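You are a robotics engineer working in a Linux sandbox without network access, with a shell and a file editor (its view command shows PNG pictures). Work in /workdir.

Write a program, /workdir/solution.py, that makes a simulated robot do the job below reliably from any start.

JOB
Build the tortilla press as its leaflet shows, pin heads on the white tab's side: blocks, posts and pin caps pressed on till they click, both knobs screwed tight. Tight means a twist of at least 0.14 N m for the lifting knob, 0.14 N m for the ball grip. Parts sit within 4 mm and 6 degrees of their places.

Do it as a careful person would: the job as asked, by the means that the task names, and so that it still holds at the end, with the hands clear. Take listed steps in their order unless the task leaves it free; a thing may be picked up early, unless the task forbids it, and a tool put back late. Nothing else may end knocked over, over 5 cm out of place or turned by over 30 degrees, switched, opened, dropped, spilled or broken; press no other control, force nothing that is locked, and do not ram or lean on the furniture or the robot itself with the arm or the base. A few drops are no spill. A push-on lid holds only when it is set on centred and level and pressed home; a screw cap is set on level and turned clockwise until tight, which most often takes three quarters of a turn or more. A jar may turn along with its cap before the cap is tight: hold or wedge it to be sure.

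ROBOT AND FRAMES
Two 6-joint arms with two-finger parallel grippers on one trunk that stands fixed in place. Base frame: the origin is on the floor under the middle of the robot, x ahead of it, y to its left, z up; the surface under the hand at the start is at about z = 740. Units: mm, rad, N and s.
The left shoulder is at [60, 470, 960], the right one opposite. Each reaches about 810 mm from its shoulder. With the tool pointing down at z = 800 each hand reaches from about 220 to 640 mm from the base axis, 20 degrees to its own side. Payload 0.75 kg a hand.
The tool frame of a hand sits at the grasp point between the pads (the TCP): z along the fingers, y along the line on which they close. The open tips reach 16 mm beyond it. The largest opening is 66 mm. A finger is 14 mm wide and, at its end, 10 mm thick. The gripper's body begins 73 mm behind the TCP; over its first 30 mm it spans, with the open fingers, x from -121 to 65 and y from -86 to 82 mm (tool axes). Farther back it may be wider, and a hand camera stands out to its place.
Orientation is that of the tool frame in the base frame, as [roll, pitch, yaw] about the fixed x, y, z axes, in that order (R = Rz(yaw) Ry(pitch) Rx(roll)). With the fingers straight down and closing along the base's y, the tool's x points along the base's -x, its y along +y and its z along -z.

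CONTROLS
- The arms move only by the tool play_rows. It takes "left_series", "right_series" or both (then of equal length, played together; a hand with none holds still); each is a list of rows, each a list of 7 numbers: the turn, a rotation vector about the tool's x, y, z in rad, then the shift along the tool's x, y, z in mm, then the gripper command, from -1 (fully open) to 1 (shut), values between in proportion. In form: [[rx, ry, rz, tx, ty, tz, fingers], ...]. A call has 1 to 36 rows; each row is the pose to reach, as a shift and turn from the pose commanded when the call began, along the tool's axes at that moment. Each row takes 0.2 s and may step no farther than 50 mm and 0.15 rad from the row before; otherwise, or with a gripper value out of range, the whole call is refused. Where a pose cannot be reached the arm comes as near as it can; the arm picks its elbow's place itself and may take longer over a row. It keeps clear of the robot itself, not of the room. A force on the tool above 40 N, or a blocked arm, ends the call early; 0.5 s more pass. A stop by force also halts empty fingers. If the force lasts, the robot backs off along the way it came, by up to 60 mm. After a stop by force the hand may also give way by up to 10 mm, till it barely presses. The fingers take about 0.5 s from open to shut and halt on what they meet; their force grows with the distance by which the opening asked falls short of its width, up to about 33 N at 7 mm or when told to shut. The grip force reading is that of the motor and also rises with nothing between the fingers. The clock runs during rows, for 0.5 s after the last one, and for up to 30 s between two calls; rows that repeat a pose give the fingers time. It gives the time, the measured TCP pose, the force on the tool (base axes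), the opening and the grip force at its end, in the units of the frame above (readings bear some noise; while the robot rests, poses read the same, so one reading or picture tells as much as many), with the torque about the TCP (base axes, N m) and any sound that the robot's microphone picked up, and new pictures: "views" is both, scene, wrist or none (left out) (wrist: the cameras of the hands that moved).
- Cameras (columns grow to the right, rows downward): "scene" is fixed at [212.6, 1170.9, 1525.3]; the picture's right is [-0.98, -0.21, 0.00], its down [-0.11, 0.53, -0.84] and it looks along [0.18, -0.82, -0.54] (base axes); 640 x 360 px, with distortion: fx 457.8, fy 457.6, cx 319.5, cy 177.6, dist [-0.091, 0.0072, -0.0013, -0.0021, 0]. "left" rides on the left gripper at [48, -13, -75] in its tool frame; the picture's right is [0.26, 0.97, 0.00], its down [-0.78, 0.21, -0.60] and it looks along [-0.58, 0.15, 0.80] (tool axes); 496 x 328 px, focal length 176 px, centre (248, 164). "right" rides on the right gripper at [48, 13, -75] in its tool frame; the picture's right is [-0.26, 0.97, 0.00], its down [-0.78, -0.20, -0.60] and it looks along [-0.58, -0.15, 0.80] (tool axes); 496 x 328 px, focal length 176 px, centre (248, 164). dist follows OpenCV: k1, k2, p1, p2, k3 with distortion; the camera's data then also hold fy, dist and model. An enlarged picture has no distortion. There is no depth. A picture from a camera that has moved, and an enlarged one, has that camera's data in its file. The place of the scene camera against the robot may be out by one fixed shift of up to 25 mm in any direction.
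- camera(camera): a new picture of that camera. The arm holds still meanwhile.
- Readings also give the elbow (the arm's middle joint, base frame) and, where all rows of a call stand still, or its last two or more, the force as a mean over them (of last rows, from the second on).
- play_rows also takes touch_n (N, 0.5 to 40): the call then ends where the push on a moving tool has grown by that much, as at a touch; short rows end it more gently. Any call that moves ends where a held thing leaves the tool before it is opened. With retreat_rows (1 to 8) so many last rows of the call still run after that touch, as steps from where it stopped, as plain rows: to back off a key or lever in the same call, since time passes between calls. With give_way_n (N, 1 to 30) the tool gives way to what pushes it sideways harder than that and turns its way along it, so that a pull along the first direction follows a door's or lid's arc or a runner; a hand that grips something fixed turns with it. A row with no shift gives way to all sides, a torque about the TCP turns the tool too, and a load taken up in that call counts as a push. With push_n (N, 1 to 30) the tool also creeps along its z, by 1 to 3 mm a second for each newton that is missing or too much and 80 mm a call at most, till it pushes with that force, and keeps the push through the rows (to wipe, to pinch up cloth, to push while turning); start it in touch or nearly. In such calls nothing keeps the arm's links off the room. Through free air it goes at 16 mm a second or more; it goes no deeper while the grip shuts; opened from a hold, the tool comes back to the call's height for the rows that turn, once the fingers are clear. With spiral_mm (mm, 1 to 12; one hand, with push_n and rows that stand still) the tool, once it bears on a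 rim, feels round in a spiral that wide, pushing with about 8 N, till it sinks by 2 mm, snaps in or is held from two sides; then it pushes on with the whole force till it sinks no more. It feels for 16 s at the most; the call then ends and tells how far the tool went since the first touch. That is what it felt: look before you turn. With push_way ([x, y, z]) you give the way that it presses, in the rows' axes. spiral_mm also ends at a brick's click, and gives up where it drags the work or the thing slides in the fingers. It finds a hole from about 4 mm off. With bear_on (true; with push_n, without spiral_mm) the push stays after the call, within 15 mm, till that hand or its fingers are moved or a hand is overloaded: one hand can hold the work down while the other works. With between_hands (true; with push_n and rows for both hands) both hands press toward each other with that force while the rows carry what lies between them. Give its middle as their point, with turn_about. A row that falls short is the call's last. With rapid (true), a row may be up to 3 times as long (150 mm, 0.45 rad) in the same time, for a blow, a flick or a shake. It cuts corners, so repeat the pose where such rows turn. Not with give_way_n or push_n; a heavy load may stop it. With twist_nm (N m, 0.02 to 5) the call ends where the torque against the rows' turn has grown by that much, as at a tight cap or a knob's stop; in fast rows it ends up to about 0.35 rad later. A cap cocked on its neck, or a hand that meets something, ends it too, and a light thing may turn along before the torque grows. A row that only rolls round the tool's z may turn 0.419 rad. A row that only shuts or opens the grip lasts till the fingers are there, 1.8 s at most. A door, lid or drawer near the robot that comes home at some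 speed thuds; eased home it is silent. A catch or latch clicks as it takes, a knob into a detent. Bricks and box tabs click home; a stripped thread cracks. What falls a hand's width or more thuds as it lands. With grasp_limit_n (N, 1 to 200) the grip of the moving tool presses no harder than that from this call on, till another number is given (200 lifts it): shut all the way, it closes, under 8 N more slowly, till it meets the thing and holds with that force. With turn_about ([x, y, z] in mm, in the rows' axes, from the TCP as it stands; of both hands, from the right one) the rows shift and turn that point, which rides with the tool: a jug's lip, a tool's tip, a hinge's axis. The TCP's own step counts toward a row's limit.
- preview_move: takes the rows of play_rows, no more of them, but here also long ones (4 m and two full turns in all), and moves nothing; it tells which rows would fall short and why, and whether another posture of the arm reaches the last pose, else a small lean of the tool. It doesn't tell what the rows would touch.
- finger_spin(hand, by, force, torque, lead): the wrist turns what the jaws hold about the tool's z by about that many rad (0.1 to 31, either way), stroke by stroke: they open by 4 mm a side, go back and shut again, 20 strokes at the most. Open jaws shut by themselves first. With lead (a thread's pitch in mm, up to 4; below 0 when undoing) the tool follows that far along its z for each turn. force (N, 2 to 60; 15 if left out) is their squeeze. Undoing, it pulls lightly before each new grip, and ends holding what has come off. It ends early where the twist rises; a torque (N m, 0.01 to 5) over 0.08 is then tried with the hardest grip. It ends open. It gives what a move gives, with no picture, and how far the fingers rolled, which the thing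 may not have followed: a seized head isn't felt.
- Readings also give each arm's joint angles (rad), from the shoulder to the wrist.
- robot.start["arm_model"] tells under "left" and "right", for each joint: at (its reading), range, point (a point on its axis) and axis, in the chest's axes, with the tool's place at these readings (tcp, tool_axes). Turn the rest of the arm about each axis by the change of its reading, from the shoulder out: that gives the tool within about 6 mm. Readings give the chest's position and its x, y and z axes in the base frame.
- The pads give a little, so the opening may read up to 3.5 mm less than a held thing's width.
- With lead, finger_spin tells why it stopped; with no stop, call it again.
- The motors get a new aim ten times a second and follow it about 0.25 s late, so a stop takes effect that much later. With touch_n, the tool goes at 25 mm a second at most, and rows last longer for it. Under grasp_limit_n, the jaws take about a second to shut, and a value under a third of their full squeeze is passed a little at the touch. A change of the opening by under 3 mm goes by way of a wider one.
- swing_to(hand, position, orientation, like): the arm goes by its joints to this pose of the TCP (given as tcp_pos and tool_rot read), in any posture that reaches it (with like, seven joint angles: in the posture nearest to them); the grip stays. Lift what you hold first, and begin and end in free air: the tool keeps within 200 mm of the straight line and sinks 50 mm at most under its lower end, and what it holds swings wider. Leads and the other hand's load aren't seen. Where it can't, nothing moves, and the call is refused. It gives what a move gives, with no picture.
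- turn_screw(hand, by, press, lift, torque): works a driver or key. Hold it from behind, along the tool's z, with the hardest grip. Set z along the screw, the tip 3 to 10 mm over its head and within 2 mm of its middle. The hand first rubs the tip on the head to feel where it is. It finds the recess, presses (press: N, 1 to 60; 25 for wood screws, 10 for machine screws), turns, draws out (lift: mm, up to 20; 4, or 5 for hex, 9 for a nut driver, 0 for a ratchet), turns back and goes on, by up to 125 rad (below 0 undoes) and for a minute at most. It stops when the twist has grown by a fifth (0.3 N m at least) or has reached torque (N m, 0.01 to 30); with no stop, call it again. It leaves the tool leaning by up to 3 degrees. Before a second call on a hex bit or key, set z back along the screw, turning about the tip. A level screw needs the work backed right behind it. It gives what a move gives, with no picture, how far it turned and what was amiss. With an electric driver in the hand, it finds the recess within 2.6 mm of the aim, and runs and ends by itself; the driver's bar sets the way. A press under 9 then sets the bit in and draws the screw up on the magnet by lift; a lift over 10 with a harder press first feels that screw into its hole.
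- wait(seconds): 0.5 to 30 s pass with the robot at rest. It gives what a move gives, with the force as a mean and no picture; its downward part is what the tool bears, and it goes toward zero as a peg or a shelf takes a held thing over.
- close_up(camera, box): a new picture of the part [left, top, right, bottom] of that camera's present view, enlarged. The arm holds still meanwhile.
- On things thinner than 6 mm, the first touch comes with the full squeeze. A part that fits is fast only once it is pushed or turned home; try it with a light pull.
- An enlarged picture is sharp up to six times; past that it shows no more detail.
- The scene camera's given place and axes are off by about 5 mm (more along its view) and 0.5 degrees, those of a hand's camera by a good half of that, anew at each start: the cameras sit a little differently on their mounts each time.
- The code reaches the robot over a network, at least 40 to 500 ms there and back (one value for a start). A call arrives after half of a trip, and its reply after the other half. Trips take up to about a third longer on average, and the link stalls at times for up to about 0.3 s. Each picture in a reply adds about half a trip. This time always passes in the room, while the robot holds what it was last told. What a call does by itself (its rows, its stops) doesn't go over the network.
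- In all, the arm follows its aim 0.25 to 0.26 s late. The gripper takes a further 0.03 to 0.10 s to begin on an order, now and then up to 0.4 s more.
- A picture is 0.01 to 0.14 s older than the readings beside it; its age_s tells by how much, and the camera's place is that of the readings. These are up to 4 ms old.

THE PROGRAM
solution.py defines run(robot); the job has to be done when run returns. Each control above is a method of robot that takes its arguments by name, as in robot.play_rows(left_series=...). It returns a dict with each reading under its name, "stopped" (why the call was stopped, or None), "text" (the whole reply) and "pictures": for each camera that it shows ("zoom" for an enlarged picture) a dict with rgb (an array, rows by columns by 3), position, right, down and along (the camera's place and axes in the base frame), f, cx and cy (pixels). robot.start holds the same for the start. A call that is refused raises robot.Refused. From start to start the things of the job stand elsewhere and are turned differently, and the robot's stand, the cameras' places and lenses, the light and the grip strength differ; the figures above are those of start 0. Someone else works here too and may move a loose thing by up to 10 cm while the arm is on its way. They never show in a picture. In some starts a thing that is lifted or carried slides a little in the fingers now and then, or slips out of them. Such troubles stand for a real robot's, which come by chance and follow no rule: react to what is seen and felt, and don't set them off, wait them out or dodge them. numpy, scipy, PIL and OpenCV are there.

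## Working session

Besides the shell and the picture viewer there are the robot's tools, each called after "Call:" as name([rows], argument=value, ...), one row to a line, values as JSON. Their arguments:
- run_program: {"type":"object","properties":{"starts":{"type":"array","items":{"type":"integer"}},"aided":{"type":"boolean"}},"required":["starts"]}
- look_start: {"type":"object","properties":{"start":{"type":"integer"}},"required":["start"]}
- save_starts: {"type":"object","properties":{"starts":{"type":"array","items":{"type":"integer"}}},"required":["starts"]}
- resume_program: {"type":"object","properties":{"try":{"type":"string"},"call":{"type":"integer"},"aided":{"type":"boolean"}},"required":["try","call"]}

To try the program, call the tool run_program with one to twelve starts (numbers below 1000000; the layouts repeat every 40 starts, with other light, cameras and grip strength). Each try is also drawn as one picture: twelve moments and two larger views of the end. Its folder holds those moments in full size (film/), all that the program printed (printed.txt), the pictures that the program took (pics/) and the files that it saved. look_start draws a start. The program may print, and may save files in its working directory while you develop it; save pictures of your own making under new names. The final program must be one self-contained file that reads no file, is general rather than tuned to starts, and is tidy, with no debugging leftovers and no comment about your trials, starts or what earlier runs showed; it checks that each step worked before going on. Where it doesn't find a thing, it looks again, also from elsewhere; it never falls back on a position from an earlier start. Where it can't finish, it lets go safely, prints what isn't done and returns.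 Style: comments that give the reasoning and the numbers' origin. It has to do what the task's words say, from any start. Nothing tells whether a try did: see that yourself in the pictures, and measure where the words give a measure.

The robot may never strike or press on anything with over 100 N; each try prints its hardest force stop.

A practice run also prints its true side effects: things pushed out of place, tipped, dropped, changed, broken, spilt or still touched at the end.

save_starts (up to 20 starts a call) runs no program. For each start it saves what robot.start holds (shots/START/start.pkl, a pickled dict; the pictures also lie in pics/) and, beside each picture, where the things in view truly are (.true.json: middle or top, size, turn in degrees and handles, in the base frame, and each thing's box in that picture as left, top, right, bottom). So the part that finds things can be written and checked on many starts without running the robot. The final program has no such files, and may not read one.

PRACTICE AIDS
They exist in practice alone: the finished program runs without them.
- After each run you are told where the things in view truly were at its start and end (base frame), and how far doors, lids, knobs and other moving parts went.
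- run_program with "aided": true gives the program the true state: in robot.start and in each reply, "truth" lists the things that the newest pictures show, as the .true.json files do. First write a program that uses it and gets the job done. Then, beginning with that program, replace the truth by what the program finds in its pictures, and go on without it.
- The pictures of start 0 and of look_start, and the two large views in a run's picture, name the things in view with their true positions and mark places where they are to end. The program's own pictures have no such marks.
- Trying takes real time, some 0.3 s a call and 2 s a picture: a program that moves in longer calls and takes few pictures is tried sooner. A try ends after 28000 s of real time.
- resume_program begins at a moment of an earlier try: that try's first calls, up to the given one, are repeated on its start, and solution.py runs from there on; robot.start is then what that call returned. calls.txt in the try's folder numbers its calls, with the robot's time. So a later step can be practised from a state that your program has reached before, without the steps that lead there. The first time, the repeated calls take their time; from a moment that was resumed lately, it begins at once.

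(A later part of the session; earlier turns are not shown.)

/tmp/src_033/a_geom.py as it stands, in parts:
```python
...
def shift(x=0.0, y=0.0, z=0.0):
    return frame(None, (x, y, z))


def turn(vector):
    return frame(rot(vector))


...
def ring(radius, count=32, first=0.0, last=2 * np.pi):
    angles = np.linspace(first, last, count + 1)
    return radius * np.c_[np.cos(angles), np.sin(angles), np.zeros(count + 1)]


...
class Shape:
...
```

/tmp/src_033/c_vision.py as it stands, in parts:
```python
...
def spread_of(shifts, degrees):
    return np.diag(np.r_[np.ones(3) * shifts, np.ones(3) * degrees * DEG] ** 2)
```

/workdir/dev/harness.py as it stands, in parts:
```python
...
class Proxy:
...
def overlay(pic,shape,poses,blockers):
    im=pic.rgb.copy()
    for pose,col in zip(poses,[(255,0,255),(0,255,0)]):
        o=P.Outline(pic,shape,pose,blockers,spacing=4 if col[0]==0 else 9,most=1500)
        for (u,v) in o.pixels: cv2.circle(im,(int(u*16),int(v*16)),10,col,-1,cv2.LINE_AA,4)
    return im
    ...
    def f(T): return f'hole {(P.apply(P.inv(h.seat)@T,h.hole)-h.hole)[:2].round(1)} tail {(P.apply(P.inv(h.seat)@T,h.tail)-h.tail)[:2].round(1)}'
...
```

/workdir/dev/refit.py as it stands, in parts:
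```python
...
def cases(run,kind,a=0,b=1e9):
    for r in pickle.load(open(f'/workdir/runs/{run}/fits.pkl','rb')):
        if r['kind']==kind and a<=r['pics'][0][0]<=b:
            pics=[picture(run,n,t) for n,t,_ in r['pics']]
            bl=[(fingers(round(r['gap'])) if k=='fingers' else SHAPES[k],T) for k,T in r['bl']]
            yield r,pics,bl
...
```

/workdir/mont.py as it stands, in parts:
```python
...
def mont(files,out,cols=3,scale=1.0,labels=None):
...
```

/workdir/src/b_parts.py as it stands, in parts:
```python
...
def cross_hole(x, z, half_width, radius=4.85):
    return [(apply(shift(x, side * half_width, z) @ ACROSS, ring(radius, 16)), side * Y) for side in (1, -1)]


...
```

```bash
cd /workdir; cat src/g_plan.py
```

```text
# ----------------------------------------------------------------------------------------------
# Ways to hold the parts, and the choice among them
# ----------------------------------------------------------------------------------------------
PINCH = 10.0     # the pads take a part about this far along the fingers from the TCP
RELAY = 1.5      # what a stop on the way costs, in the measure of Arm.effort


class Grip:
    """The tool's pose in a part's frame. The fingers close along one of the part's axes. They come
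    down along another, leaning by some degrees, till their lowest corner is level with a point."""

    def __init__(self, point, closing, up, lean, width, room=12.0, cost=0.0):
        R = np.array([np.cross(closing, -up), closing, -up]).T @ rot(-lean * DEG * Y)
        corner = (16 - PINCH) * np.cos(lean * DEG) + 7 * abs(np.sin(lean * DEG))
        self.pose = frame(R, point + corner * up - PINCH * R[:, 2])
        self.width, self.opening, self.cost = width, min(width + room, OPEN), cost
        self.up, self.square = up, self

    def slanted(self, degrees):
        """The same grip with the hand leaning sideways, for a part that is out of reach otherwise.
        The part tips as the pads shut, and ends in the square grip."""
        grip = copy.copy(self)
        along = unit(np.cross(self.pose[:3, 1], self.up))
        pinch = apply(self.pose, PINCH * Z)
        lift = (self.opening / 2 + 10) * abs(np.sin(degrees * DEG)) - 1.5
        grip.pose = shift(*(pinch + lift * self.up)) @ turn(degrees * DEG * along) @ shift(*-pinch) @ self.pose
        grip.cost = self.cost + abs(degrees) / 8
        return grip


def grips_of(kind):
    """The grips with which a part can be fitted."""
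    ways = {"block": [(8 * Z, Y, Z, 16), (8 * Z, X, Z, 40)],
            "post": [(32 * Z, Y, Z, 16), (48 * Z, Y, Z, 16, 12, 0.2), (32 * Z, X, Z, 40)],
            "disc": [((0, -89, 6.5), Y, Z, 15), ((0, -89, 5), X, Z, 22, 12, 1.0)],
            "plate": [((-4, 0, 23), Y, Z, 30)],
            "lever": [((30, 0, 4), Y, Z, 20), ((-10, 0, 4), Y, Z, 20, 12, 0.5), ((-50, 0, 4), Y, Z, 20, 12, 2.0)],
            "long pin": [((0, 6, -8), X, -Y, 17, 8)],
            "short pin": [((0, 6, -8), X, -Y, 17, 8)],
            "cap": [((0, 3, 11), X, -Y, 16, 8)],
            "knob": [(7 * Z, Y, Z, 24.5)],
            "ball": [(16 * Z, Y, Z, 30)]}[kind]
    sides = (1,) if kind in ("block", "post", "knob", "ball") else (1, -1)
    grips = [Grip(point, side * closing, up, lean, *more) for point, closing, up, *more in ways for side in sides
             for lean in (0, 12, 24, 34, 42, -12, -24, -34)]
    # The camera looks towards the tool's -x, where it should see the end that has to go in.
    ahead, cost = {"plate": (-X, 1.0), "lever": (X, 1.0), "long pin": (Z, 6.0), "short pin": (Z, 6.0)}.get(kind, (X, 0))
    for grip in grips:
        grip.cost += cost * (grip.pose[:3, 0] @ ahead > 0)
    return grips


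def spare_grips(kind):
    """Grips that only move a part on the table: on a pin's shank, on the lever's ends, and from all
    round on what may have fallen over. Over a table the hand can lean by 50 degrees to the camera's
    side and by 40 to the other, which is just a quarter turn. The fingertips stay 3 mm inside the
    part's faces, so that it can be set down on any of them."""
    if kind in ("lever", *PIN_LENGTH):
        ways = [(x * X + 4 * Z, Y, Z, 20) for x in (70, -75)] if kind == "lever" else [((0, 3.5, 27), X, -Y, 8)]
        return [Grip(point, side * closing, up, lean, width, cost=3.0) for point, closing, up, width in ways
                for side in (1, -1) for lean in (0, 24, 42, -24)]
    middle, halves = {"block": (13 * Z, (20, 8, 13)), "post": (38 * Z, (20, 8, 27)), "knob": (10 * Z, (12.25, 12.25, 10)),
                      "ball": (BALL * Z, (15, 15, 15)), "cap": (7.5 * Z, (8, 8, 7.5))}.get(kind, (None, None))
    grips = []
    for closing in () if middle is None else (X,) if kind in ROUND else (X, Y):
        for quarter, lean in itertools.product(range(4), (0, 20, 40, -20, -40)):
            grip = Grip(middle, closing, rot(quarter * np.pi / 2 * closing) @ Z, lean, 2 * closing @ halves, cost=1.0)
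            across, _, along = np.abs(grip.pose[:3, :3].T)
            over = (16 - PINCH) * along + 7 * across - np.array(halves) + 3
            # A round part has to be taken across its middle all the same.
            back = np.clip((over / np.maximum(along, 0.3))[along > 0.3].max(), 0, 3 if kind in ROUND else 12)
            grip.pose[:3, 3] = middle - (PINCH + back) * grip.pose[:3, 2]
            grips.append(grip)
    return grips


def prods_at(point, up, out, face):
    """Poses of the shut fingers that bear on a face, given by points, and reach down to a point of it."""
    backs, prods = np.arange(-8, 30, 0.5), []
    for yaw, lean in itertools.product(range(0, 360, 30), (0, 14, 28, 42, -14, -28)):
        prod = Grip(point, rot(yaw * DEG * up) @ X, up, lean, 0, 0)
        points = apply(inv(prod.pose), face - backs[:, None, None] * out)
        inside = np.any([(piece.distance(points) < 0).any(1) for piece in hand(0).pieces], 0)
        if inside.any() and backs[inside].max() < 14:
            prod.pose = moved(prod.pose, backs[inside].max() * out)
            prods.append(prod)
    return prods


def prods_of(kind):
    """The prods on a pin's head, on the top of a block or post, and on the base's two end faces."""
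    def grid(x, y, z):
        return np.array(list(itertools.product(x, y, z)))

    if kind in PIN_LENGTH:
        return prods_at(np.array([0, 5, -HEAD]), -Y, -Z, np.vstack([ring(8, 16), ring(4, 8)]) - HEAD * Z)
    if kind == "base":
        return [prod for end in (-1, 1) for y in (-58, -45, 0, 45, 58)
                for prod in prods_at(np.array([115 * end, y, 6]), Z, end * X, grid([115 * end], range(-75, 76, 3), range(2, 21, 3)))]
    top = SHAPES[kind].pieces[0].high[2]
    return prods_at(top * Z, Z, Z, grid(np.linspace(-12, 12, 9), np.linspace(-7, 7, 5), [top]))


GRIPS = {kind: grips_of(kind) for kind in SHAPES if kind not in ("base", "rest")}
ALL_GRIPS = {kind: grips + spare_grips(kind) for kind, grips in GRIPS.items()}
PRODS = {kind: prods_of(kind) for kind in ("base", "block", "post", *PIN_LENGTH)}
# Points on the underside of the hand, no more than 45 mm apart.
UNDERSIDE = np.array([(x, y, z) for xs, ys, z in (((-35, 0, 35), (-86, -43, 0, 43, 86), -73), ((68,), (-28, 0, 28), -68),
                                                  ((-78, -121), (-26, 0, 26), -92), ((-22, 22), (-40, 0, 40), -40),
                                                  ((-121, 38), (0,), -152)) for x in xs for y in ys], float)


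def awkward(arm, tools):
    """A leaning tool sees and presses less well, and a slanting grip rolls the part as it shuts."""
    cost = arm.effort(tools) + 2 * (1 + tools[..., 2, 2]) + 6 * tools[..., 2, 1] ** 2
    return np.where((tools[..., 2, 2] < -0.6) & (abs(tools[..., 2, 1]) < 0.6), cost, np.inf)


def lies_well(kind, pose):
    return abs(pose[2, 2] - LAYS[kind][0][2, 2]) < 0.3


def turned_on(kind, lay):
    """The likenesses of a part on the table. A round one that lies is only taken from above."""
    poses = likenesses(kind, lay)
    return poses[[0, 12]] if kind in ROUND and abs(lay[2, 2]) < 0.9 else poses


class Hold:
    """One hand on a part that stands in some pose."""

    def __init__(self, cost=np.inf, arm=None, grip=None, pose=None):
        self.cost, self.arm, self.grip, self.pose = cost, arm, grip, pose


def cheapest(holds):
    return min(holds, key=lambda hold: hold.cost, default=Hold())


def best_route(first, costs, last, relay):
    """The cheapest way from a part's place to its goal with up to three stops, as (way to hold it,
    spot) for each setting down and each taking up. first, costs and last tell what each way to hold
    it costs at its place, at each spot and at the goal."""
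    to_go, onward, route = [last], [], []
    for _ in range(3):
        onward.append((costs + to_go[-1][:, None]).min(0) + relay)
        to_go.append(np.minimum(last, (costs + onward[-1]).min(1)))
    way = np.argmin(first + to_go[3])
    for stops in (3, 2, 1) if np.isfinite(first[way] + to_go[3][way]) else ():
        if to_go[stops][way] < last[way]:
            spot = np.argmin(costs[way] + onward[stops - 1])
            taker = np.argmin(costs[:, spot] + to_go[stops - 1])
            route, way = route + [(way, spot), (taker, spot)], taker
    return route


class Planner:
    def __init__(self, world):
        self.world = world

    def hold(self, arm, part, grip, poses, opening, more=(), before=40 * Z):
        """Of some poses of a part, the one in which an arm holds it best by a grip. The hand must
        also reach a place before it, from which it comes."""
        obstacles, best = self.world.obstacles(skip=[part]) + list(more), Hold()
        costs = awkward(arm, np.array([np.eye(4), shift(*before)])[:, None] @ poses @ grip.pose).max(0) + grip.cost / 2
        for k in np.argsort(costs):
            if costs[k] >= best.cost:
                break
            tools = [moved(poses[k] @ grip.pose, lift * Z) for lift in (0, 25)]
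            room = min(nearest(palm(round(opening)), tool, obstacles, 14) for tool in tools)
            cost = costs[k] + ((14 - room) / 6) ** 2
            if room < 4 or cost >= best.cost:
                continue
            room = min(nearest(hand(round(opening)), tool, obstacles, 5) for tool in tools)
            sight = apply(tools[1], arm.mount.value[:3, 3]), apply(poses[k], part.shape.middle)
            hidden = any(shape.hides(apply(inv(pose), sight[1:]), apply(inv(pose), sight[0]))[0] for shape, pose in obstacles)
            # A fingertip that may graze something is a last resort.
            cost += (5 - room) / 8 + 3 * max(1 - room, 0) + hidden
            if room > -1 and cost < best.cost:
                best = Hold(cost, arm, grip, poses[k])
        return best

    def prod(self, part, pose, arms, more=()):
        """The best way to push on a part with the shut fingers."""
        best, before = Hold(), 30 * Z - 12 * (pose[:3, 2] if part.kind in PIN_LENGTH else -Z)
        ways = [(awkward(arm, pose @ prod.pose), arm, prod) for arm in arms for prod in PRODS[part.kind]]
        for cost, arm, prod in sorted(ways, key=lambda way: way[0]):
            if cost < best.cost:
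                best = cheapest([best, self.hold(arm, part, prod, pose[None], 0, more, before)])
        if best.arm is None:
            raise Trouble(f"no hand can push the {part.kind}")
        return best

    def takes(self, part):
        poses, arms, grips = likenesses(part.kind, part.pose), self.world.arms, ALL_GRIPS[part.kind]
        takes = [self.hold(arm, part, grip, poses, grip.opening) for arm in arms for grip in grips]
        if cheapest(takes).cost > 1.5 and part.holder is None:
            takes += [self.hold(arm, part, grip.slanted(degrees), poses, grip.opening)
                      for arm in arms for grip in grips for degrees in (12, -12, 22, -22)]
        return [take for take in takes if take.arm]

    def puts(self, part, goal, before):
        # What is to be screwed on must lie along the wrist's axis.
        goals, grips = likenesses(part.kind, goal), GRIPS[part.kind][:1 if part.kind in ("knob", "ball") else None]
        puts = [self.hold(arm, part, grip, goals, grip.width + 6, before=before) for arm in self.world.arms for grip in grips]
        return [put for put in puts if put.arm]

    def plan(self, part, puts, relay):
        """What it costs to bring a part to its goal, how to take it up, how to put it down, and
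        whether that is at the goal. Where no hand does well at both ends, it is put down on the way,
        where the other hand or another grip gets it; relay is what that costs."""
        takes, ways = self.takes(part), list(itertools.product(self.world.arms, ALL_GRIPS[part.kind]))
        takes = [cheapest(take for take in takes if (take.arm, take.grip.square) == way) for way in ways]
        puts = [cheapest(put for put in puts if (put.arm, put.grip) == way) for way in ways]
        first, last = np.array([take.cost for take in takes]), 2 * np.array([put.cost for put in puts])
        best = np.argmin(first + last)
        for margin in (20, 8) if first[best] + last[best] > first.min() + last.min() + relay else ():
            lays = LAYS[part.kind][:1 if lies_well(part.kind, part.pose) else None]
            spots, costs = self.spots(part, lays, [(arm, grip.pose, grip.opening) for arm, grip in ways], margin)
            costs, checked = costs + [[grip.cost / 2] for _, grip in ways], {}
            # These costs are rough. The best route is checked, till it holds no great surprise.
            for count in range(300):
                route = best_route(first, costs, last, relay)
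                for way, k in set(route) - set(checked):
                    checked[way, k] = self.stop(part, spots[k], *ways[way])
                worse = [stop for stop in route if checked[stop].cost > costs[stop] + 1 + count / 20]
                for way, k in worse:
                    costs[way, k] = checked[way, k].cost
                    costs[way] += 0.03
                if route and not worse:
                    cost = first[route[0][0]] + sum(costs[stop] + relay / 2 for stop in route) + last[route[-1][0]]
                    return cost, takes[route[0][0]], checked[route[0]], False
                if not route:
                    break
            if np.isfinite(first[best] + last[best]):
                break
        return first[best] + last[best], takes[best], puts[best], True

    def stop(self, part, poses, arm, grip):
        """A hold at a place on the table. The hand should stay 12 mm from all else there."""
        hold = self.hold(arm, part, grip, poses, grip.opening)
        if hold.arm:
            room = gap_between(hand(round(grip.opening)), hold.pose @ grip.pose, self.world.obstacles(skip=[part]), 12)
            hold.cost += ((12 - room) / 4) ** 2 if room > 5 else np.inf
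        return hold

    def aside(self, arm, shun):
        """A place for a load, held as it is now; near the hand, but not near some points. If it has
        slid up between the fingers, it is let go up to 10 mm above the table."""
        part, obstacles = arm.load, self.world.obstacles(skip=[arm.load])
        pose, opening = likenesses(part.kind, part.pose)[0], round(min(arm.gap + 12, OPEN))
        tool, lays = inv(pose) @ arm.pose, []
        for lay in LAYS[part.kind]:
            lowest = max(apply(alike @ tool, hand(opening).corners)[:, 2].min() for alike in turned_on(part.kind, lay))
            lays.append(moved(lay, np.clip(TABLE + 2 - lowest, 0, 10) * Z))
        spots, (costs,) = self.spots(part, lays, [(arm, tool, opening)])
        places, tipped = np.array([poses[0, :3, 3] for poses in spots]), [not lies_well(part.kind, poses[0]) for poses in spots]
        costs += np.linalg.norm(places - part.middle, axis=1) / 250 + 2 * np.array(tipped)
        costs += sum(3 * (np.linalg.norm(places - point, axis=1) < reach + part.shape.reach) for point, reach in shun)
        for k in np.argsort(costs)[:min(300, np.isfinite(costs).sum())]:
            spot = spots[k][np.argmin(awkward(arm, spots[k] @ tool))]
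            if gap_between(hand(opening), spot @ tool, obstacles, 10) >= 10:
                return spot @ inv(pose) @ part.pose
        raise Trouble(f"there is no room to put the {part.kind} down")

    def stroke(self, part):
        """The hold for screwing a knob, and how far the wrist can roll to either side from it. The
        fingers, 4 mm open, keep as far from the rest of the press as leaves a useful stroke. The wrist's
        axis is up to 2 mm off the stud's, so a long stroke on the ball would lever the posts off."""
        grip, obstacles, best = GRIPS[part.kind][0], self.world.obstacles(skip=[part]), (Hold(), 0.0)
        step, poses = np.pi / 12, likenesses(part.kind, part.pose)
        rooms = np.array([nearest(hand(round(grip.width + 9)), moved(pose @ grip.pose, -6 * Z), obstacles, 9) for pose in poses])
        for arm in self.world.arms:
            costs, rolls = awkward(arm, poses @ grip.pose), arm.angles(poses @ grip.pose)[:, 5]
            for k, half in itertools.product(range(24), range(1, 3 if part.kind == "ball" else 7)):
                span = np.arange(k - half, k + half + 1) % 24
                cost = costs[span].mean() + 4 / half + ((9 - rooms[span].min()) / 4) ** 2
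                if rooms[span].min() > 1.5 and np.ptp(rolls[span]) < 4 and cost < best[0].cost:
                    best = (Hold(cost, arm, grip, poses[k]), half * step)
        if best[0].arm is None:
            raise Trouble(f"there is no room to turn the {part.kind}")
        return best

    def spots(self, part, lays, ways, margin=20):
        """Free places on the table for a part, each as the poses in which it looks the same there,
        and what each way to hold it (arm, tool in the part's frame, opening) costs at each."""
        tops, wide = self.world.tops([part], margin), self.world.tops([part], 20)
        places = np.array([(*self.world.corner + (x, y), 0) for x in range(35, 380, 25) for y in range(35, 750, 25)])
        spots, costs = [], []
        for lay in lays:
            stands = part.kind in ROUND and abs(lay[2, 2]) > 0.9
            turns = [turn(yaw * DEG * Z) @ lay for yaw in range(0, 1 if stands else 360, 18)]
            poses = np.array([moved(pose, place) for pose in turns
                              for place in places[(tops(apply(pose, part.shape.skin[::3]) + places[:, None]) <= TABLE).all(1)]])
            poses = poses.reshape(-1, 1, 4, 4) @ inv(lay) @ turned_on(part.kind, lay)
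            spots += list(poses)
            # What is dropped near an edge may fall off the table.
            risk = np.clip(1 - (poses[:, 0, :2] @ np.r_[part.shape.middle, 1] - self.world.corner).min(1) / 120, 0, 1) ** 2
            costs.append([risk + self.costs_at(arm, poses @ tool, opening, tops, wide).min(1) for arm, tool, opening in ways])
        return spots, np.hstack(costs)

    def costs_at(self, arm, tools, opening, tops, wide):
        costs = np.full(tools.shape[:2], np.inf)
        near = tools[..., 2, 2] < -0.6
        costs[near] = awkward(arm, tools[near])
        near = costs < 3
        points = np.vstack([UNDERSIDE, [(0, side * (opening / 2 + 8), 16) for side in (1, -1)]])
        points = np.swapaxes(tools[near][:, :3, :3] @ points.T + tools[near][:, :3, 3:], 1, 2)
        body = (points[:, :-2, 2] - wide(points[:, :-2], edges=False)).min(1)
        tips = (points[:, -2:, 2] - tops(points[:, -2:], edges=False)).min(1)
        costs[near] += np.where((body > 5) & (tips > 1), np.clip(1 - body / 30, 0, 1), np.inf)
        return np.where(near, costs, np.inf)

    def end_prods(self, base):
        """For each arm, the prods on its end of the base that keep 7 mm from all else."""
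        others = self.world.obstacles(skip=[base]) + [(Shape(base.shape.pieces[1:]), base.pose)]

        def clear(tool, end):
            return apply(tool, HAND_CORNERS)[:, 2].min() > 8 and all(
                gap_between(hand(0), base.pose @ moved(tool, before), others, 7) >= 7 for before in (0 * X, (12 * end, 0, 30)))

        ends = [arm.sign * np.sign(base.pose[1, 0]) for arm in self.world.arms]
        return [[prod for prod in PRODS["base"] if end * prod.pose[0, 3] > 0 and clear(prod.pose, end)] for end in ends]

    def squeeze(self, ends, way):
        """The best pair of such prods for taking the press through some poses. They should face each other."""
        rest, options = [(thing.shape, thing.pose) for thing in self.world.things if thing.root.kind == "rest"], []
        for arm, prods in zip(self.world.arms, ends):
            holds = [Hold(awkward(arm, way @ prod.pose).max(), arm, prod, way[0]) for prod in prods]
            holds = (hold for hold in sorted(holds, key=lambda hold: hold.cost) if np.isfinite(hold.cost)
                     and all(gap_between(hand(0), tool, rest, 8) >= 8 for tool in way[1::2] @ hold.grip.pose))
            options.append(list(itertools.islice(holds, 12)))
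        pairs = [(a.cost + b.cost + abs(a.grip.pose - b.grip.pose)[1, 3] / 40, (a, b)) for a, b in itertools.product(*options)]
        return next(((cost, (a, b)) for cost, (a, b) in sorted(pairs, key=lambda pair: pair[0])
                     if gap_between(hand(0), a.grip.pose, [(hand(0), b.grip.pose)], 20) >= 20), (np.inf, None))

    def slide(self, base, tasks):
        """Where the press has to stand for the first of some tasks, and if it may be for the others
        too: the prods that take it there, its poses on the way, and the parts that it would hem in.
        None if it stands well."""
        # A later task costs no more than another slide would.
        world, start, limits = self.world, base.pose, (np.inf, 11.0, 11.0)

        def worst(task, poses, errors):
            """The press ends within about 9 mm and 3 degrees of where it is meant to."""
            corners = errors * np.array([(9, 9, 3), (-9, 9, -3), (9, -9, -3), (-9, -9, 3)])
            return np.max([task.costs(poses @ off) for off in slid(np.eye(4), corners)], 0)

        staying = [worst(task, start, 0.3) for task in tasks]
        if max(staying) < 3 and self.plan(tasks[0].part, tasks[0].puts(start), RELAY)[0] < 10:
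            return None
        steps = np.array(list(itertools.product(range(-120, 61, 10), range(-280, 121, 20), range(-60, 61, 10))))
        steps = np.vstack([(0, 0, 0), steps[np.isfinite(tasks[0].costs(slid(start, steps)))]])
        poses, ends = slid(start, steps), self.end_prods(base)
        working = sum(np.minimum(np.r_[stay, worst(task, poses[1:], 1)], limit) for task, stay, limit in zip(tasks, staying, limits))
        holding = sum(np.min([awkward(arm, poses @ prod.pose) for prod in prods] + [np.full(len(poses), np.inf)], 0)
                      for arm, prods in zip(world.arms, ends))
        sliding = 3 + np.hypot(*steps.T[:2]) / 250 + np.abs(steps[:, 2]) / 40
        sliding[0] = holding[0] = 0
        # It goes straight, or sideways last, or sideways first. It should stay 12 mm from the rest and
        # 20 mm from the table's edges; loose parts can be moved out of the way.
        shares, ways = np.linspace(0, 1, 13)[:, None], {}
        turns = [np.vstack([shares * first, first + shares * (1 - first)]) for first in np.array([(0.5,) * 3, (1, 0, 1), (0, 1, 0)])]
        rest = world.distances(world.all("rest"))
        loose = [world.distances([thing]) for thing in world.things if not thing.holder and thing.kind in GRIPS]
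        for k in 1 + np.flatnonzero(np.isfinite(working + holding)[1:]):
            options = slid(start, steps[k] * np.array(turns))
            rim = np.swapaxes(options[..., :2, :] @ PRESS_RIM.T, -1, -2)
            edges = np.minimum(rim - world.corner, world.corner + (395, 775) - rim)[..., :-3, :].min((1, 2, 3))
            costs = (np.clip(12 - rest(rim).min((1, 2)), 0, None) / 5) ** 2 + (np.clip(20 - edges, 0, None) / 5) ** 2
            costs += 2 * RELAY * sum(part(rim).min((1, 2)) < 15 for part in loose) + np.array([0, 0.2, 0.2])
            ways[k], sliding[k] = options[np.argmin(costs)], sliding[k] + costs.min()
        # What it takes to fetch the parts is worked out for few places, and taken to hold round each.
        best, guesses = (np.inf, None), working + sliding + holding / 2
        clearing = [cheapest(self.takes(task.part)).cost + 4 * RELAY for task in tasks]
        for tried in range(40):
            k = np.argmin(guesses)
            if guesses[k] >= min(best[0] - tried / 3, 50):
                break
            cost, prods = self.squeeze(ends, ways[k]) if k else (0, None)
            cost, hemmed_in = cost / 2 + sliding[k], []
            for task, limit, clear in zip(tasks, limits, clearing) if np.isfinite(cost) else ():
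                with base.supposed_at(poses[k]):
                    puts = task.puts(poses[k])
                    left = self.plan(task.part, puts, RELAY)[0]
                cleared = clear + 2 * cheapest(puts).cost if k else np.inf
                cost += min(left, cleared, limit)
                if cleared < left:
                    hemmed_in.append(task.part)
            if cost < best[0]:
                best = (cost, prods and (prods, ways[k], hemmed_in))
            guesses += np.clip(cost - guesses[k], 0, 8) * np.exp(-(((steps - steps[k]) / (50, 50, 30)) ** 2).sum(1))
            guesses[k] = np.inf
        if np.isinf(best[0]):
            raise Trouble("there is no room to slide the press to where the hands can work on it")
        return best[1]


def slid(pose, steps):
    """A level pose after each of some steps: x, y and a turn in degrees."""
    poses, yaw = np.tile(pose, steps.shape[:-1] + (1, 1)), yaw_of(pose) + steps[..., 2] * DEG
    poses[..., 0, 0], poses[..., 0, 1], poses[..., 1, 0], poses[..., 1, 1] = np.cos(yaw), -np.sin(yaw), np.sin(yaw), np.cos(yaw)
    poses[..., :2, 3] += steps[..., :2]
    return poses


# Points round the base's board, and last on the tab, which may hang over the table's edge.
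PRESS_RIM = np.array([(x, y, 0, 1) for x in np.linspace(-115, 115, 13) for y in np.linspace(-75, 75, 9)
                      if abs(x) == 115 or abs(y) == 75] + [(x, -97, 0, 1) for x in (-11, 0, 11)])


def seated(thing):
    """A part's pose on the press once plate and lever lie straight."""
    if thing.kind in HINGED:
        return HINGED[thing.kind].seat
    return seated(thing.holder) @ thing.place.value if thing.holder else np.eye(4)


class Capping:
    """A pin slides freely in its holes, so one hand has to back its head while the other presses
    the cap on. These are the pairs of poses, on the press, in which the two hands keep clear of
    the press and of each other."""

    def __init__(self, planner, pin, cap):
        self.planner, self.part = planner, cap
        press = [(thing.shape, seated(thing)) for thing in planner.world.things if thing.root is pin.root and thing is not pin]

        def clear(tool, opening, room):
            return (gap_between(hand(opening), tool, press, room) >= room and gap_between(palm(opening), tool, press, 6) >= 6
                    and apply(tool, HAND_CORNERS)[:, 2].min() > 5)

        self.holds = [(grip, seat) for seat in likenesses("cap", CAP_SEATS[pin.kind])[[0, 1, -1]] for grip in GRIPS["cap"]
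                      if clear(seat @ grip.pose, 21, 1.5)]
        stops = [PIN_SEATS[pin.kind] @ prod.pose for prod in PRODS[pin.kind]]
        self.stops = np.array([tool for tool in stops if clear(tool, 0, 3)])
        self.apart = np.array([[gap_between(hand(0), stop, [(hand(21), seat @ grip.pose)], 9) >= 9 for stop in self.stops]
                               for grip, seat in self.holds])

    def ways(self, poses):
        """For poses of the press: each arm, grip and seat for the cap, with its costs. Both hands
        come from above and from the pin's ends."""
        def costs(arm, tool, out):
            return np.maximum(awkward(arm, poses @ tool), awkward(arm, poses @ moved(tool, (0, out, 30))))

        for arm in self.planner.world.arms:
            backing = np.array([costs(self.planner.world.other(arm), stop, -12) for stop in self.stops])
            for (grip, seat), apart in zip(self.holds, self.apart):
                yield arm, grip, seat, 2 * costs(arm, seat @ grip.pose, 17) + backing[apart].min(0, initial=np.inf)

    def costs(self, poses):
        return np.min([costs for *_, costs in self.ways(poses)], 0)

    def puts(self, pose):
        return [Hold(cost / 2, arm, grip, pose @ seat) for arm, grip, seat, cost in self.ways(pose)
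                if np.isfinite(cost) and self.planner.hold(arm, self.part, grip, (pose @ seat)[None], 21).arm]


class Placing:
    """The same for a part that takes one hand, a pin or the ball grip. It comes to its seat on the
    press from a place before it. A pin has a long way to go, so its costs count double."""

    def __init__(self, planner, part, seat, before):
        self.planner, self.part, self.seat, self.before = planner, part, seat, before
        seats, grips = likenesses(part.kind, seat), GRIPS[part.kind]
        if part.kind in PIN_LENGTH:
            self.tools, self.weight = seats[0] @ [grip.pose for grip in grips if not grip.cost], 2
        else:
            self.tools, self.weight = seats[::3] @ grips[0].pose, 1

    def costs(self, poses):
        ends = [poses[..., None, :, :] @ shift(*place) @ self.tools for place in (0 * X, self.before)]
        return 2 * self.weight * np.min([np.maximum(*(awkward(arm, tools) for tools in ends)).min(-1)
                                         for arm in self.planner.world.arms], 0)

    def puts(self, pose):
        puts = self.planner.puts(self.part, pose @ self.seat, pose[:3, :3] @ self.before)
        return [Hold(self.weight * put.cost, put.arm, put.grip, put.pose) for put in puts]
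```

```bash
cd /workdir; grep -n 'fit block\|FOUND block\|TROUBLE\|truth block' runs/033_start4/trace.txt | sed -E 's/ sd .*//' | cut -c1-170 | head -70
```

```text
14:  18    4.3 fit block best 0/3 sup 0.81 sur 1.7 det 0.73 n 248 d [2.3 0.  2.5] [0.3 0.4 6. ]
15:  19    4.3 fit block ok sup 0.80 sur 1.1 det 0.72 n 248 d [-0.1  0.1  2.5] [ 0.3  0.3 -0.1]
16:  19    4.3 FOUND block [ 368.9 -111.8  753.1] [ 368.9 -111.8  740.1]z[-0.  0.  1.] yaw 160.7
17:  20    4.3 fit block best 0/3 sup 0.38 sur 3.4 det 0.03 n 234 d [-6.2  6.8 -7.7] [ 0.2  0.2 -0.1]
18:  21    4.3 fit block best 0/1 sup 0.34 sur 1.0 det 0.21 n 250 d [-0.3 -1.6 -0.3] [ 0.   0.1 -4.6]
19:  22    4.3 fit block best 0/2 sup 0.47 sur 3.5 det 0.10 n 209 d [-5.2 -6.4 -6.3] [-0.9 -0.1 -4.6]
30:  34   24.2 fit block best 0/3 sup 0.89 sur 0.6 det 0.00 n 123 d [ 2.1  0.6 -0.2] [0.1 0.  2.1]
31:  35   24.2 fit block ok sup 0.90 sur 0.2 det 0.00 n 123 d [-0.   0.  -0.2] [ 0.1  0.  -0. ]
32:  35   24.2 FOUND block [304.1 -59.3 753. ] [304.1 -59.3 740. ]z[0. 0. 1.] yaw 122.4
78:  62   57.5      truth block [298.0, -106.0, 753.0] -65.0 0 [740.0, 766.0]
79:  63   57.5     truth block [297.0, -116.0, 753.0] -66.0 0 [740.0, 766.0]
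80:  63   57.5  fit block FAIL sup 0.02 sur 0.2 det 0.00 n 144 d [ 0.  -0.4 -0. ] [ 0. -0.  0.]
81:  64   57.5  fit block FAIL sup 0.02 sur 1.6 det 0.00 n 133 d [1.7 5.9 0. ] [-0.  -0.  -0.3]
83:  64   57.5 #### TROUBLE Trouble('the block is not where it was') spot:65 < come_down:79 < straddle:91 < grasp:96 < pick:111 < fetch:164 < bring:206 < upright:215
93:  68   69.0   fit block FAIL sup 0.02 sur 0.7 det 0.02 n 179 d [ 0.3 -2.7  0.2] [-0.1 -0.  -1.5]
100:  73   71.3   fit block best 1/6 sup 0.86 sur 1.7 det 0.00 n 140 d [ 0.3 -0.9 -0.9] [-0.4 -0.3  7.1]
101:  74   71.3   fit block ok sup 0.87 sur 2.1 det 0.00 n 151 d [-0.  -0.4 -0.8] [-1.2 -0.2 -0.2]
102:  74   71.3   FOUND block [ 297.9 -121.4  753.1] [ 297.8 -121.4  766.1]z[ 0.01  0.   -1.  ] yaw 93.3
116:  80   90.4  fit block ok sup 0.89 sur 2.1 det 0.00 n 148 d [ 2.6 -1.2  2.6] [ 0.1 -0.9  0.1]
118:  82   93.3  fit block ok sup 0.88 sur 0.7 det 0.00 n 195 d [-0.1  0.2 -0.1] [ 0.2 -0.2  0.1]
121:  85   99.5     truth block [370.0, -110.0, 753.0] -17.0 0 [740.0, 766.0]
124:  87  101.5 fit block ok sup 0.91 sur 0.7 det 0.00 n 130 d [ 0.7 -0.1 -0.4] [ 0.1 -1.1  0.2]
128:  90  105.7  fit block ok sup 0.80 sur 1.0 det 0.00 n 134 d [-0.4 -0.1  0.2] [-0.   1.2 -0.2]
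131:  93  109.1  fit block ok sup 0.84 sur 0.5 det 0.00 n 135 d [-0.2  0.   0.1] [ 0.1  0.2 -0.2]
136:  97  114.0  fit block ok sup 0.90 sur 0.8 det 0.00 n 135 d [-0.3  0.1  0.2] [-0.2  0.1 -0.2]
145: 102  124.8  fit block ok sup 0.85 sur 0.7 det 0.00 n 131 d [-0.   0.9 -0.2] [0.1 0.1 0. ]
147: 104  127.6  fit block ok sup 0.85 sur 0.4 det 0.00 n 131 d [ 0.  -0.2 -0.2] [0.1 0.  0. ]
150: 107  133.8     truth block [298.0, -116.0, 753.0] -65.0 1 [740.0, 766.0]
153: 109  135.9 fit block ok sup 0.88 sur 0.6 det 0.00 n 101 d [-0.2  0.   0.1] [-0.3  0.8 -0.3]
156: 111  142.6  fit block ok sup 0.89 sur 0.6 det 0.00 n 99 d [ 0.  -0.1 -0. ] [-0.  -0.  -0.3]
160: 114  148.3      truth block [395.0, -141.0, 760.0] -37.0 90 [740.0, 780.0]
163: 116  150.7  fit block ok sup 0.89 sur 0.8 det 0.00 n 159 d [ 0.5 -0.2  1.7] [-1.8  0.5 -0.1]
167: 118  156.6  fit block ok sup 0.85 sur 0.8 det 0.00 n 103 d [-0.   0.2  0.8] [ 0.2 -0.4 -0.2]
169: 120  159.4  fit block ok sup 0.87 sur 0.6 det 0.00 n 103 d [ 0.2 -0.1  0.1] [ 0.1 -0.2 -0.1]
172: 123  165.9     truth block [396.0, -140.0, 760.0] -91.0 90 [740.0, 780.0]
175: 125  167.9 fit block ok sup 0.96 sur 0.8 det 0.00 n 76 d [ 0.   0.1 -0.6] [ 0.3  0.3 -0.3]
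178: 127  173.6  fit block ok sup 0.92 sur 0.6 det 0.00 n 93 d [ 0.2 -0.   0.2] [ 0.3 -0.1 -0.3]
184: 132  181.9  fit block ok sup 0.89 sur 0.4 det 0.00 n 165 d [-0.5 -0.2 -0.1] [-0.2  0.3  0.5]
189: 135  191.2  fit block ok sup 0.83 sur 2.5 det 0.00 n 152 d [1.2 4.4 1.4] [-0.3 -0.3  0.2]
191: 137  194.0  fit block ok sup 0.80 sur 1.9 det 0.00 n 166 d [0.5 0.9 0.6] [ 0.4  0.  -0.2]
194: 140  200.2     truth block [343.0, -37.0, 753.0] -35.0 180 [740.0, 766.0]
197: 142  202.2 fit block ok sup 0.77 sur 0.6 det 0.00 n 126 d [0.3 0.1 0.1] [0.4 0.4 0. ]
201: 145  205.9  fit block ok sup 0.72 sur 2.4 det 0.00 n 127 d [1.3 0.1 0.5] [-1.1 -1.   0.2]
204: 148  209.4  fit block ok sup 0.83 sur 1.6 det 0.00 n 125 d [-0.  -0.  -1.1] [ 0.1 -1.1  0.1]
210: 153  216.1  fit block ok sup 0.80 sur 0.6 det 0.00 n 126 d [-0.2 -0.1 -0.3] [ 0.  -0.2  0.1]
213: 156  218.7  fit block ok sup 0.83 sur 0.5 det 0.00 n 125 d [-0.2  0.  -0.3] [ 0.2 -0.1  0. ]
218: 161  225.4  fit block ok sup 0.79 sur 0.2 det 0.00 n 126 d [-0.1  0.   0.1] [-0.   0.2  0. ]
221: 164  227.9  fit block ok sup 0.80 sur 0.3 det 0.00 n 126 d [ 0. -0. -0.] [-0.1 -0.1 -0.1]
226: 170  237.1  fit block ok sup 0.80 sur 0.2 det 0.00 n 126 d [0.  0.  0.1] [ 0.1 -0.   0.1]
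229: 173  239.7  fit block ok sup 0.84 sur 0.4 det 0.00 n 126 d [-0.  -0.  -0.2] [ 0.1 -0.2  0. ]
234: 178  246.5  fit block ok sup 0.79 sur 0.2 det 0.00 n 126 d [ 0.  -0.   0.1] [-0.1  0.2 -0. ]
237: 181  249.2  fit block ok sup 0.83 sur 0.2 det 0.00 n 126 d [-0.   0.  -0.1] [ 0.1 -0.1  0. ]
242: 189  263.1  fit block ok sup 0.79 sur 0.2 det 0.00 n 125 d [ 0. -0.  0.] [-0.1 -0.1  0. ]
245: 192  265.7  fit block ok sup 0.82 sur 0.4 det 0.00 n 125 d [-0.   0.  -0.2] [ 0.1 -0.1  0. ]
250: 197  272.4  fit block ok sup 0.77 sur 0.2 det 0.00 n 125 d [-0.   0.   0.1] [-0.1  0.1  0. ]
253: 200  274.9  fit block ok sup 0.81 sur 0.2 det 0.00 n 125 d [ 0. -0.  0.] [-0.1  0.  -0.1]
258: 205  281.7  fit block ok sup 0.77 sur 0.3 det 0.00 n 126 d [0.  0.  0.2] [-0.   0.1  0.1]
261: 208  284.3  fit block ok sup 0.79 sur 0.2 det 0.00 n 125 d [0.1 0.  0. ] [-0.  -0.2 -0. ]
266: 214  293.4  fit block ok sup 0.77 sur 0.4 det 0.00 n 126 d [0.  0.  0.1] [-0.1  0.1 -0.1]
269: 217  295.9  fit block ok sup 0.80 sur 0.3 det 0.00 n 125 d [-0.  -0.1 -0.1] [-0.  -0.1  0. ]
275: 222  302.6  fit block ok sup 0.79 sur 0.2 det 0.00 n 125 d [-0.1  0.  -0. ] [0.  0.1 0.1]
278: 225  305.2  fit block ok sup 0.80 sur 0.1 det 0.00 n 126 d [ 0. -0.  0.] [-0.  -0.1  0. ]
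283: 232  316.7  fit block ok sup 0.79 sur 0.1 det 0.00 n 126 d [-0.  0. -0.] [ 0. -0.  0.]
286: 235  319.3  fit block ok sup 0.84 sur 0.5 det 0.00 n 126 d [-0.1 -0.  -0.3] [ 0.1 -0.2 -0.1]
291: 241  328.7  fit block ok sup 0.78 sur 0.3 det 0.00 n 124 d [-0.   0.   0.1] [-0.1  0.1 -0. ]
294: 244  331.4  fit block ok sup 0.82 sur 0.3 det 0.00 n 125 d [-0.  -0.  -0.1] [ 0.1 -0.1 -0. ]
299: 249  338.1  fit block ok sup 0.80 sur 0.4 det 0.00 n 126 d [0.1 0.  0.2] [-0.   0.2 -0. ]
302: 252  340.5  fit block ok sup 0.82 sur 0.4 det 0.00 n 125 d [-0.  -0.  -0.2] [ 0.1 -0.2 -0. ]
304: 252  340.5 #### TROUBLE Trouble("the block doesn't go in") enter:276 < upright:219
310: 255  345.1  fit block ok sup 0.80 sur 0.5 det 0.00 n 127 d [-0.2 -0.1 -0.3] [0.1 0.  0.1]
```

```bash
cd /workdir; cat > /tmp/t1.py <<'E'
import sys; sys.path.insert(0,'/workdir/dev')
from refit import *
FL=shift(z=26)@turn(np.pi*X)
ims=[];lab=[]
for r,pics,bl in cases('033_start4','block',70,150):
    n=r['pics'][0][0]
    if not r['found']: continue
    out=[]
    for rad in (3.0,3.5,4.0):
        s=Shape(SHAPES['block'].pieces,cross_hole(0,12,8)+[(ring(rad,16)+x*X,-Z) for x in (12,-12)])
        fs=[Fit(pics,s,p,spread_of(1,2),bl,near=True) for p in (r['pose'],r['pose']@FL)]
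        out.append(' '.join(f'{f.support:.2f}/{f.details:.2f}' for f in fs))
    print(n,' | '.join(out))
    if n in (73,80,116,125,142,145): ims.append(overlay(pics[0],s,[r['pose']@FL,r['pose']@FL] if n>100 else [r['pose']]*2,bl)); lab.append(str(n))
mont(ims[:9],'/workdir/v/m.png',3,1.0,lab)
E
python3 /tmp/t1.py
```

```text
73 0.77/0.03 0.88/0.00 | 0.75/0.03 0.88/0.00 | 0.73/0.03 0.88/0.00
74 0.77/0.03 0.88/0.00 | 0.75/0.02 0.88/0.00 | 0.74/0.02 0.88/0.00
80 0.89/0.00 0.79/0.01 | 0.89/0.00 0.77/0.02 | 0.89/0.00 0.76/0.02
82 0.88/0.00 0.80/0.03 | 0.88/0.00 0.79/0.03 | 0.88/0.00 0.77/0.03
87 0.91/0.00 0.80/0.10 | 0.91/0.00 0.79/0.10 | 0.91/0.00 0.77/0.08
90 0.81/0.00 0.75/0.16 | 0.81/0.00 0.74/0.20 | 0.81/0.00 0.72/0.17
93 0.84/0.00 0.73/0.16 | 0.84/0.00 0.76/0.19 | 0.84/0.00 0.74/0.17
97 0.90/0.00 0.81/0.15 | 0.90/0.00 0.80/0.15 | 0.90/0.00 0.78/0.16
102 0.74/0.04 0.85/0.00 | 0.72/0.04 0.85/0.00 | 0.70/0.04 0.85/0.00
104 0.74/0.06 0.86/0.00 | 0.72/0.05 0.86/0.00 | 0.71/0.05 0.86/0.00
109 0.73/0.05 0.87/0.00 | 0.72/0.07 0.87/0.00 | 0.70/0.09 0.87/0.00
111 0.73/0.07 0.88/0.00 | 0.72/0.10 0.88/0.00 | 0.70/0.09 0.88/0.00
116 0.80/0.06 0.90/0.00 | 0.79/0.08 0.90/0.00 | 0.77/0.09 0.90/0.00
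118 0.85/0.00 0.86/0.00 | 0.85/0.00 0.86/0.00 | 0.85/0.00 0.86/0.00
120 0.87/0.00 0.87/0.00 | 0.87/0.00 0.87/0.00 | 0.87/0.00 0.87/0.00
125 0.96/0.00 0.96/0.00 | 0.96/0.00 0.96/0.00 | 0.96/0.00 0.96/0.00
127 0.94/0.00 0.92/0.00 | 0.94/0.00 0.92/0.00 | 0.94/0.00 0.92/0.00
132 0.89/0.00 0.85/0.52 | 0.89/0.00 0.86/0.70 | 0.89/0.00 0.87/0.73
135 0.83/0.00 0.77/0.23 | 0.83/0.00 0.81/0.67 | 0.83/0.00 0.83/0.81
137 0.80/0.00 0.75/0.31 | 0.80/0.00 0.77/0.55 | 0.80/0.00 0.81/0.84
142 0.76/0.00 0.73/0.49 | 0.76/0.00 0.76/0.71 | 0.76/0.00 0.79/0.86
145 0.75/0.00 0.67/0.39 | 0.75/0.00 0.66/0.33 | 0.75/0.00 0.65/0.35
148 0.82/0.00 0.78/0.51 | 0.82/0.00 0.78/0.61 | 0.82/0.00 0.79/0.74
```

View /workdir/v/m.png

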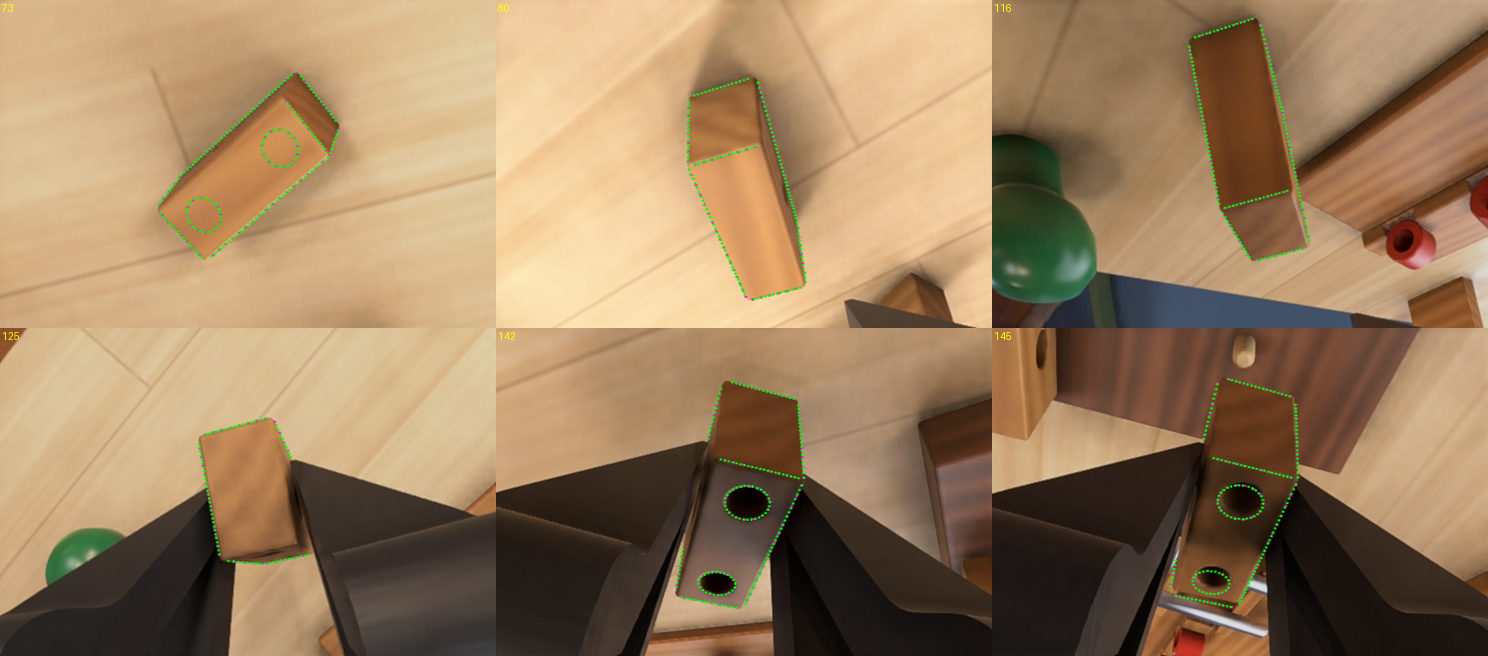

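```bash
cd /workdir; cat runs/033_start{1,7,12,17,19}/trace.txt runs/032_*/trace.txt | grep ' fit base ok' | awk '{for(i=1;i<=NF;i++) if($i=="sup") print int($(i+1)*20)/20}' | sort | uniq -c; grep -H ' fit base ok sup 0.[56]' runs/033_start{1,7,12,17,19}/trace.txt runs/032_*/trace.txt | sed -E 's/ sd .*//' | cut -c1-150 | head -30
```

```text
      1 0.6
     10 0.65
     28 0.7
    112 0.75
    214 0.8
    599 0.85
    506 0.9
    117 0.95
runs/033_start7/trace.txt: 273  402.7   fit base ok sup 0.69 sur 0.9 det 0.65 n 216 d [ 0.3 -0.1  0.3] [ 0.1 -0.1 -0.1]
runs/033_start7/trace.txt: 278  410.0   fit base ok sup 0.68 sur 0.8 det 0.67 n 214 d [ 0.3 -0.3  0.4] [ 0.1 -0.   0. ]
runs/033_start17/trace.txt: 267  371.0  fit base ok sup 0.69 sur 0.5 det 0.68 n 193 d [-0.1 -0.7  0.2] [-0. -0. -0.]
runs/032_start16/trace.txt: 435  760.4  fit base ok sup 0.68 sur 1.2 det 0.69 n 105 d [-0.9 -0.2  0.6] [ 0.2 -0.1 -0.1]
runs/032_start16/trace.txt: 438  764.0  fit base ok sup 0.69 sur 1.4 det 0.68 n 105 d [-1.3 -0.7  1.1] [-0.   0.   0.1]
runs/032_start16/trace.txt: 600 1105.4   fit base ok sup 0.64 sur 0.7 det 0.00 n 68 d [0.4 0.8 0. ] [ 0.   0.  -0.1]
runs/032_start4/trace.txt: 244  384.4  fit base ok sup 0.69 sur 1.9 det 0.66 n 37 d [ 1.1  1.9 -2.4] [ 0.2 -0.2  0. ]
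runs/032_start6/trace.txt: 238  312.9  fit base ok sup 0.65 sur 0.5 det 0.63 n 20 d [-0.3 -0.6  0. ] [-0.   0.   0.3]
runs/032_start7/trace.txt: 240  356.5  fit base ok sup 0.65 sur 0.7 det 0.67 n 18 d [0.9 0.5 0.7] [0.  0.  0.1]
runs/032_start7/trace.txt: 313  476.3   fit base ok sup 0.68 sur 1.4 det 0.65 n 224 d [ 0.2 -0.2  0.6] [ 0.3 -0.1 -0.1]
runs/032_start7/trace.txt: 318  483.5   fit base ok sup 0.68 sur 0.7 det 0.67 n 211 d [ 0.  -0.3  0.5] [ 0.1 -0.   0. ]
```

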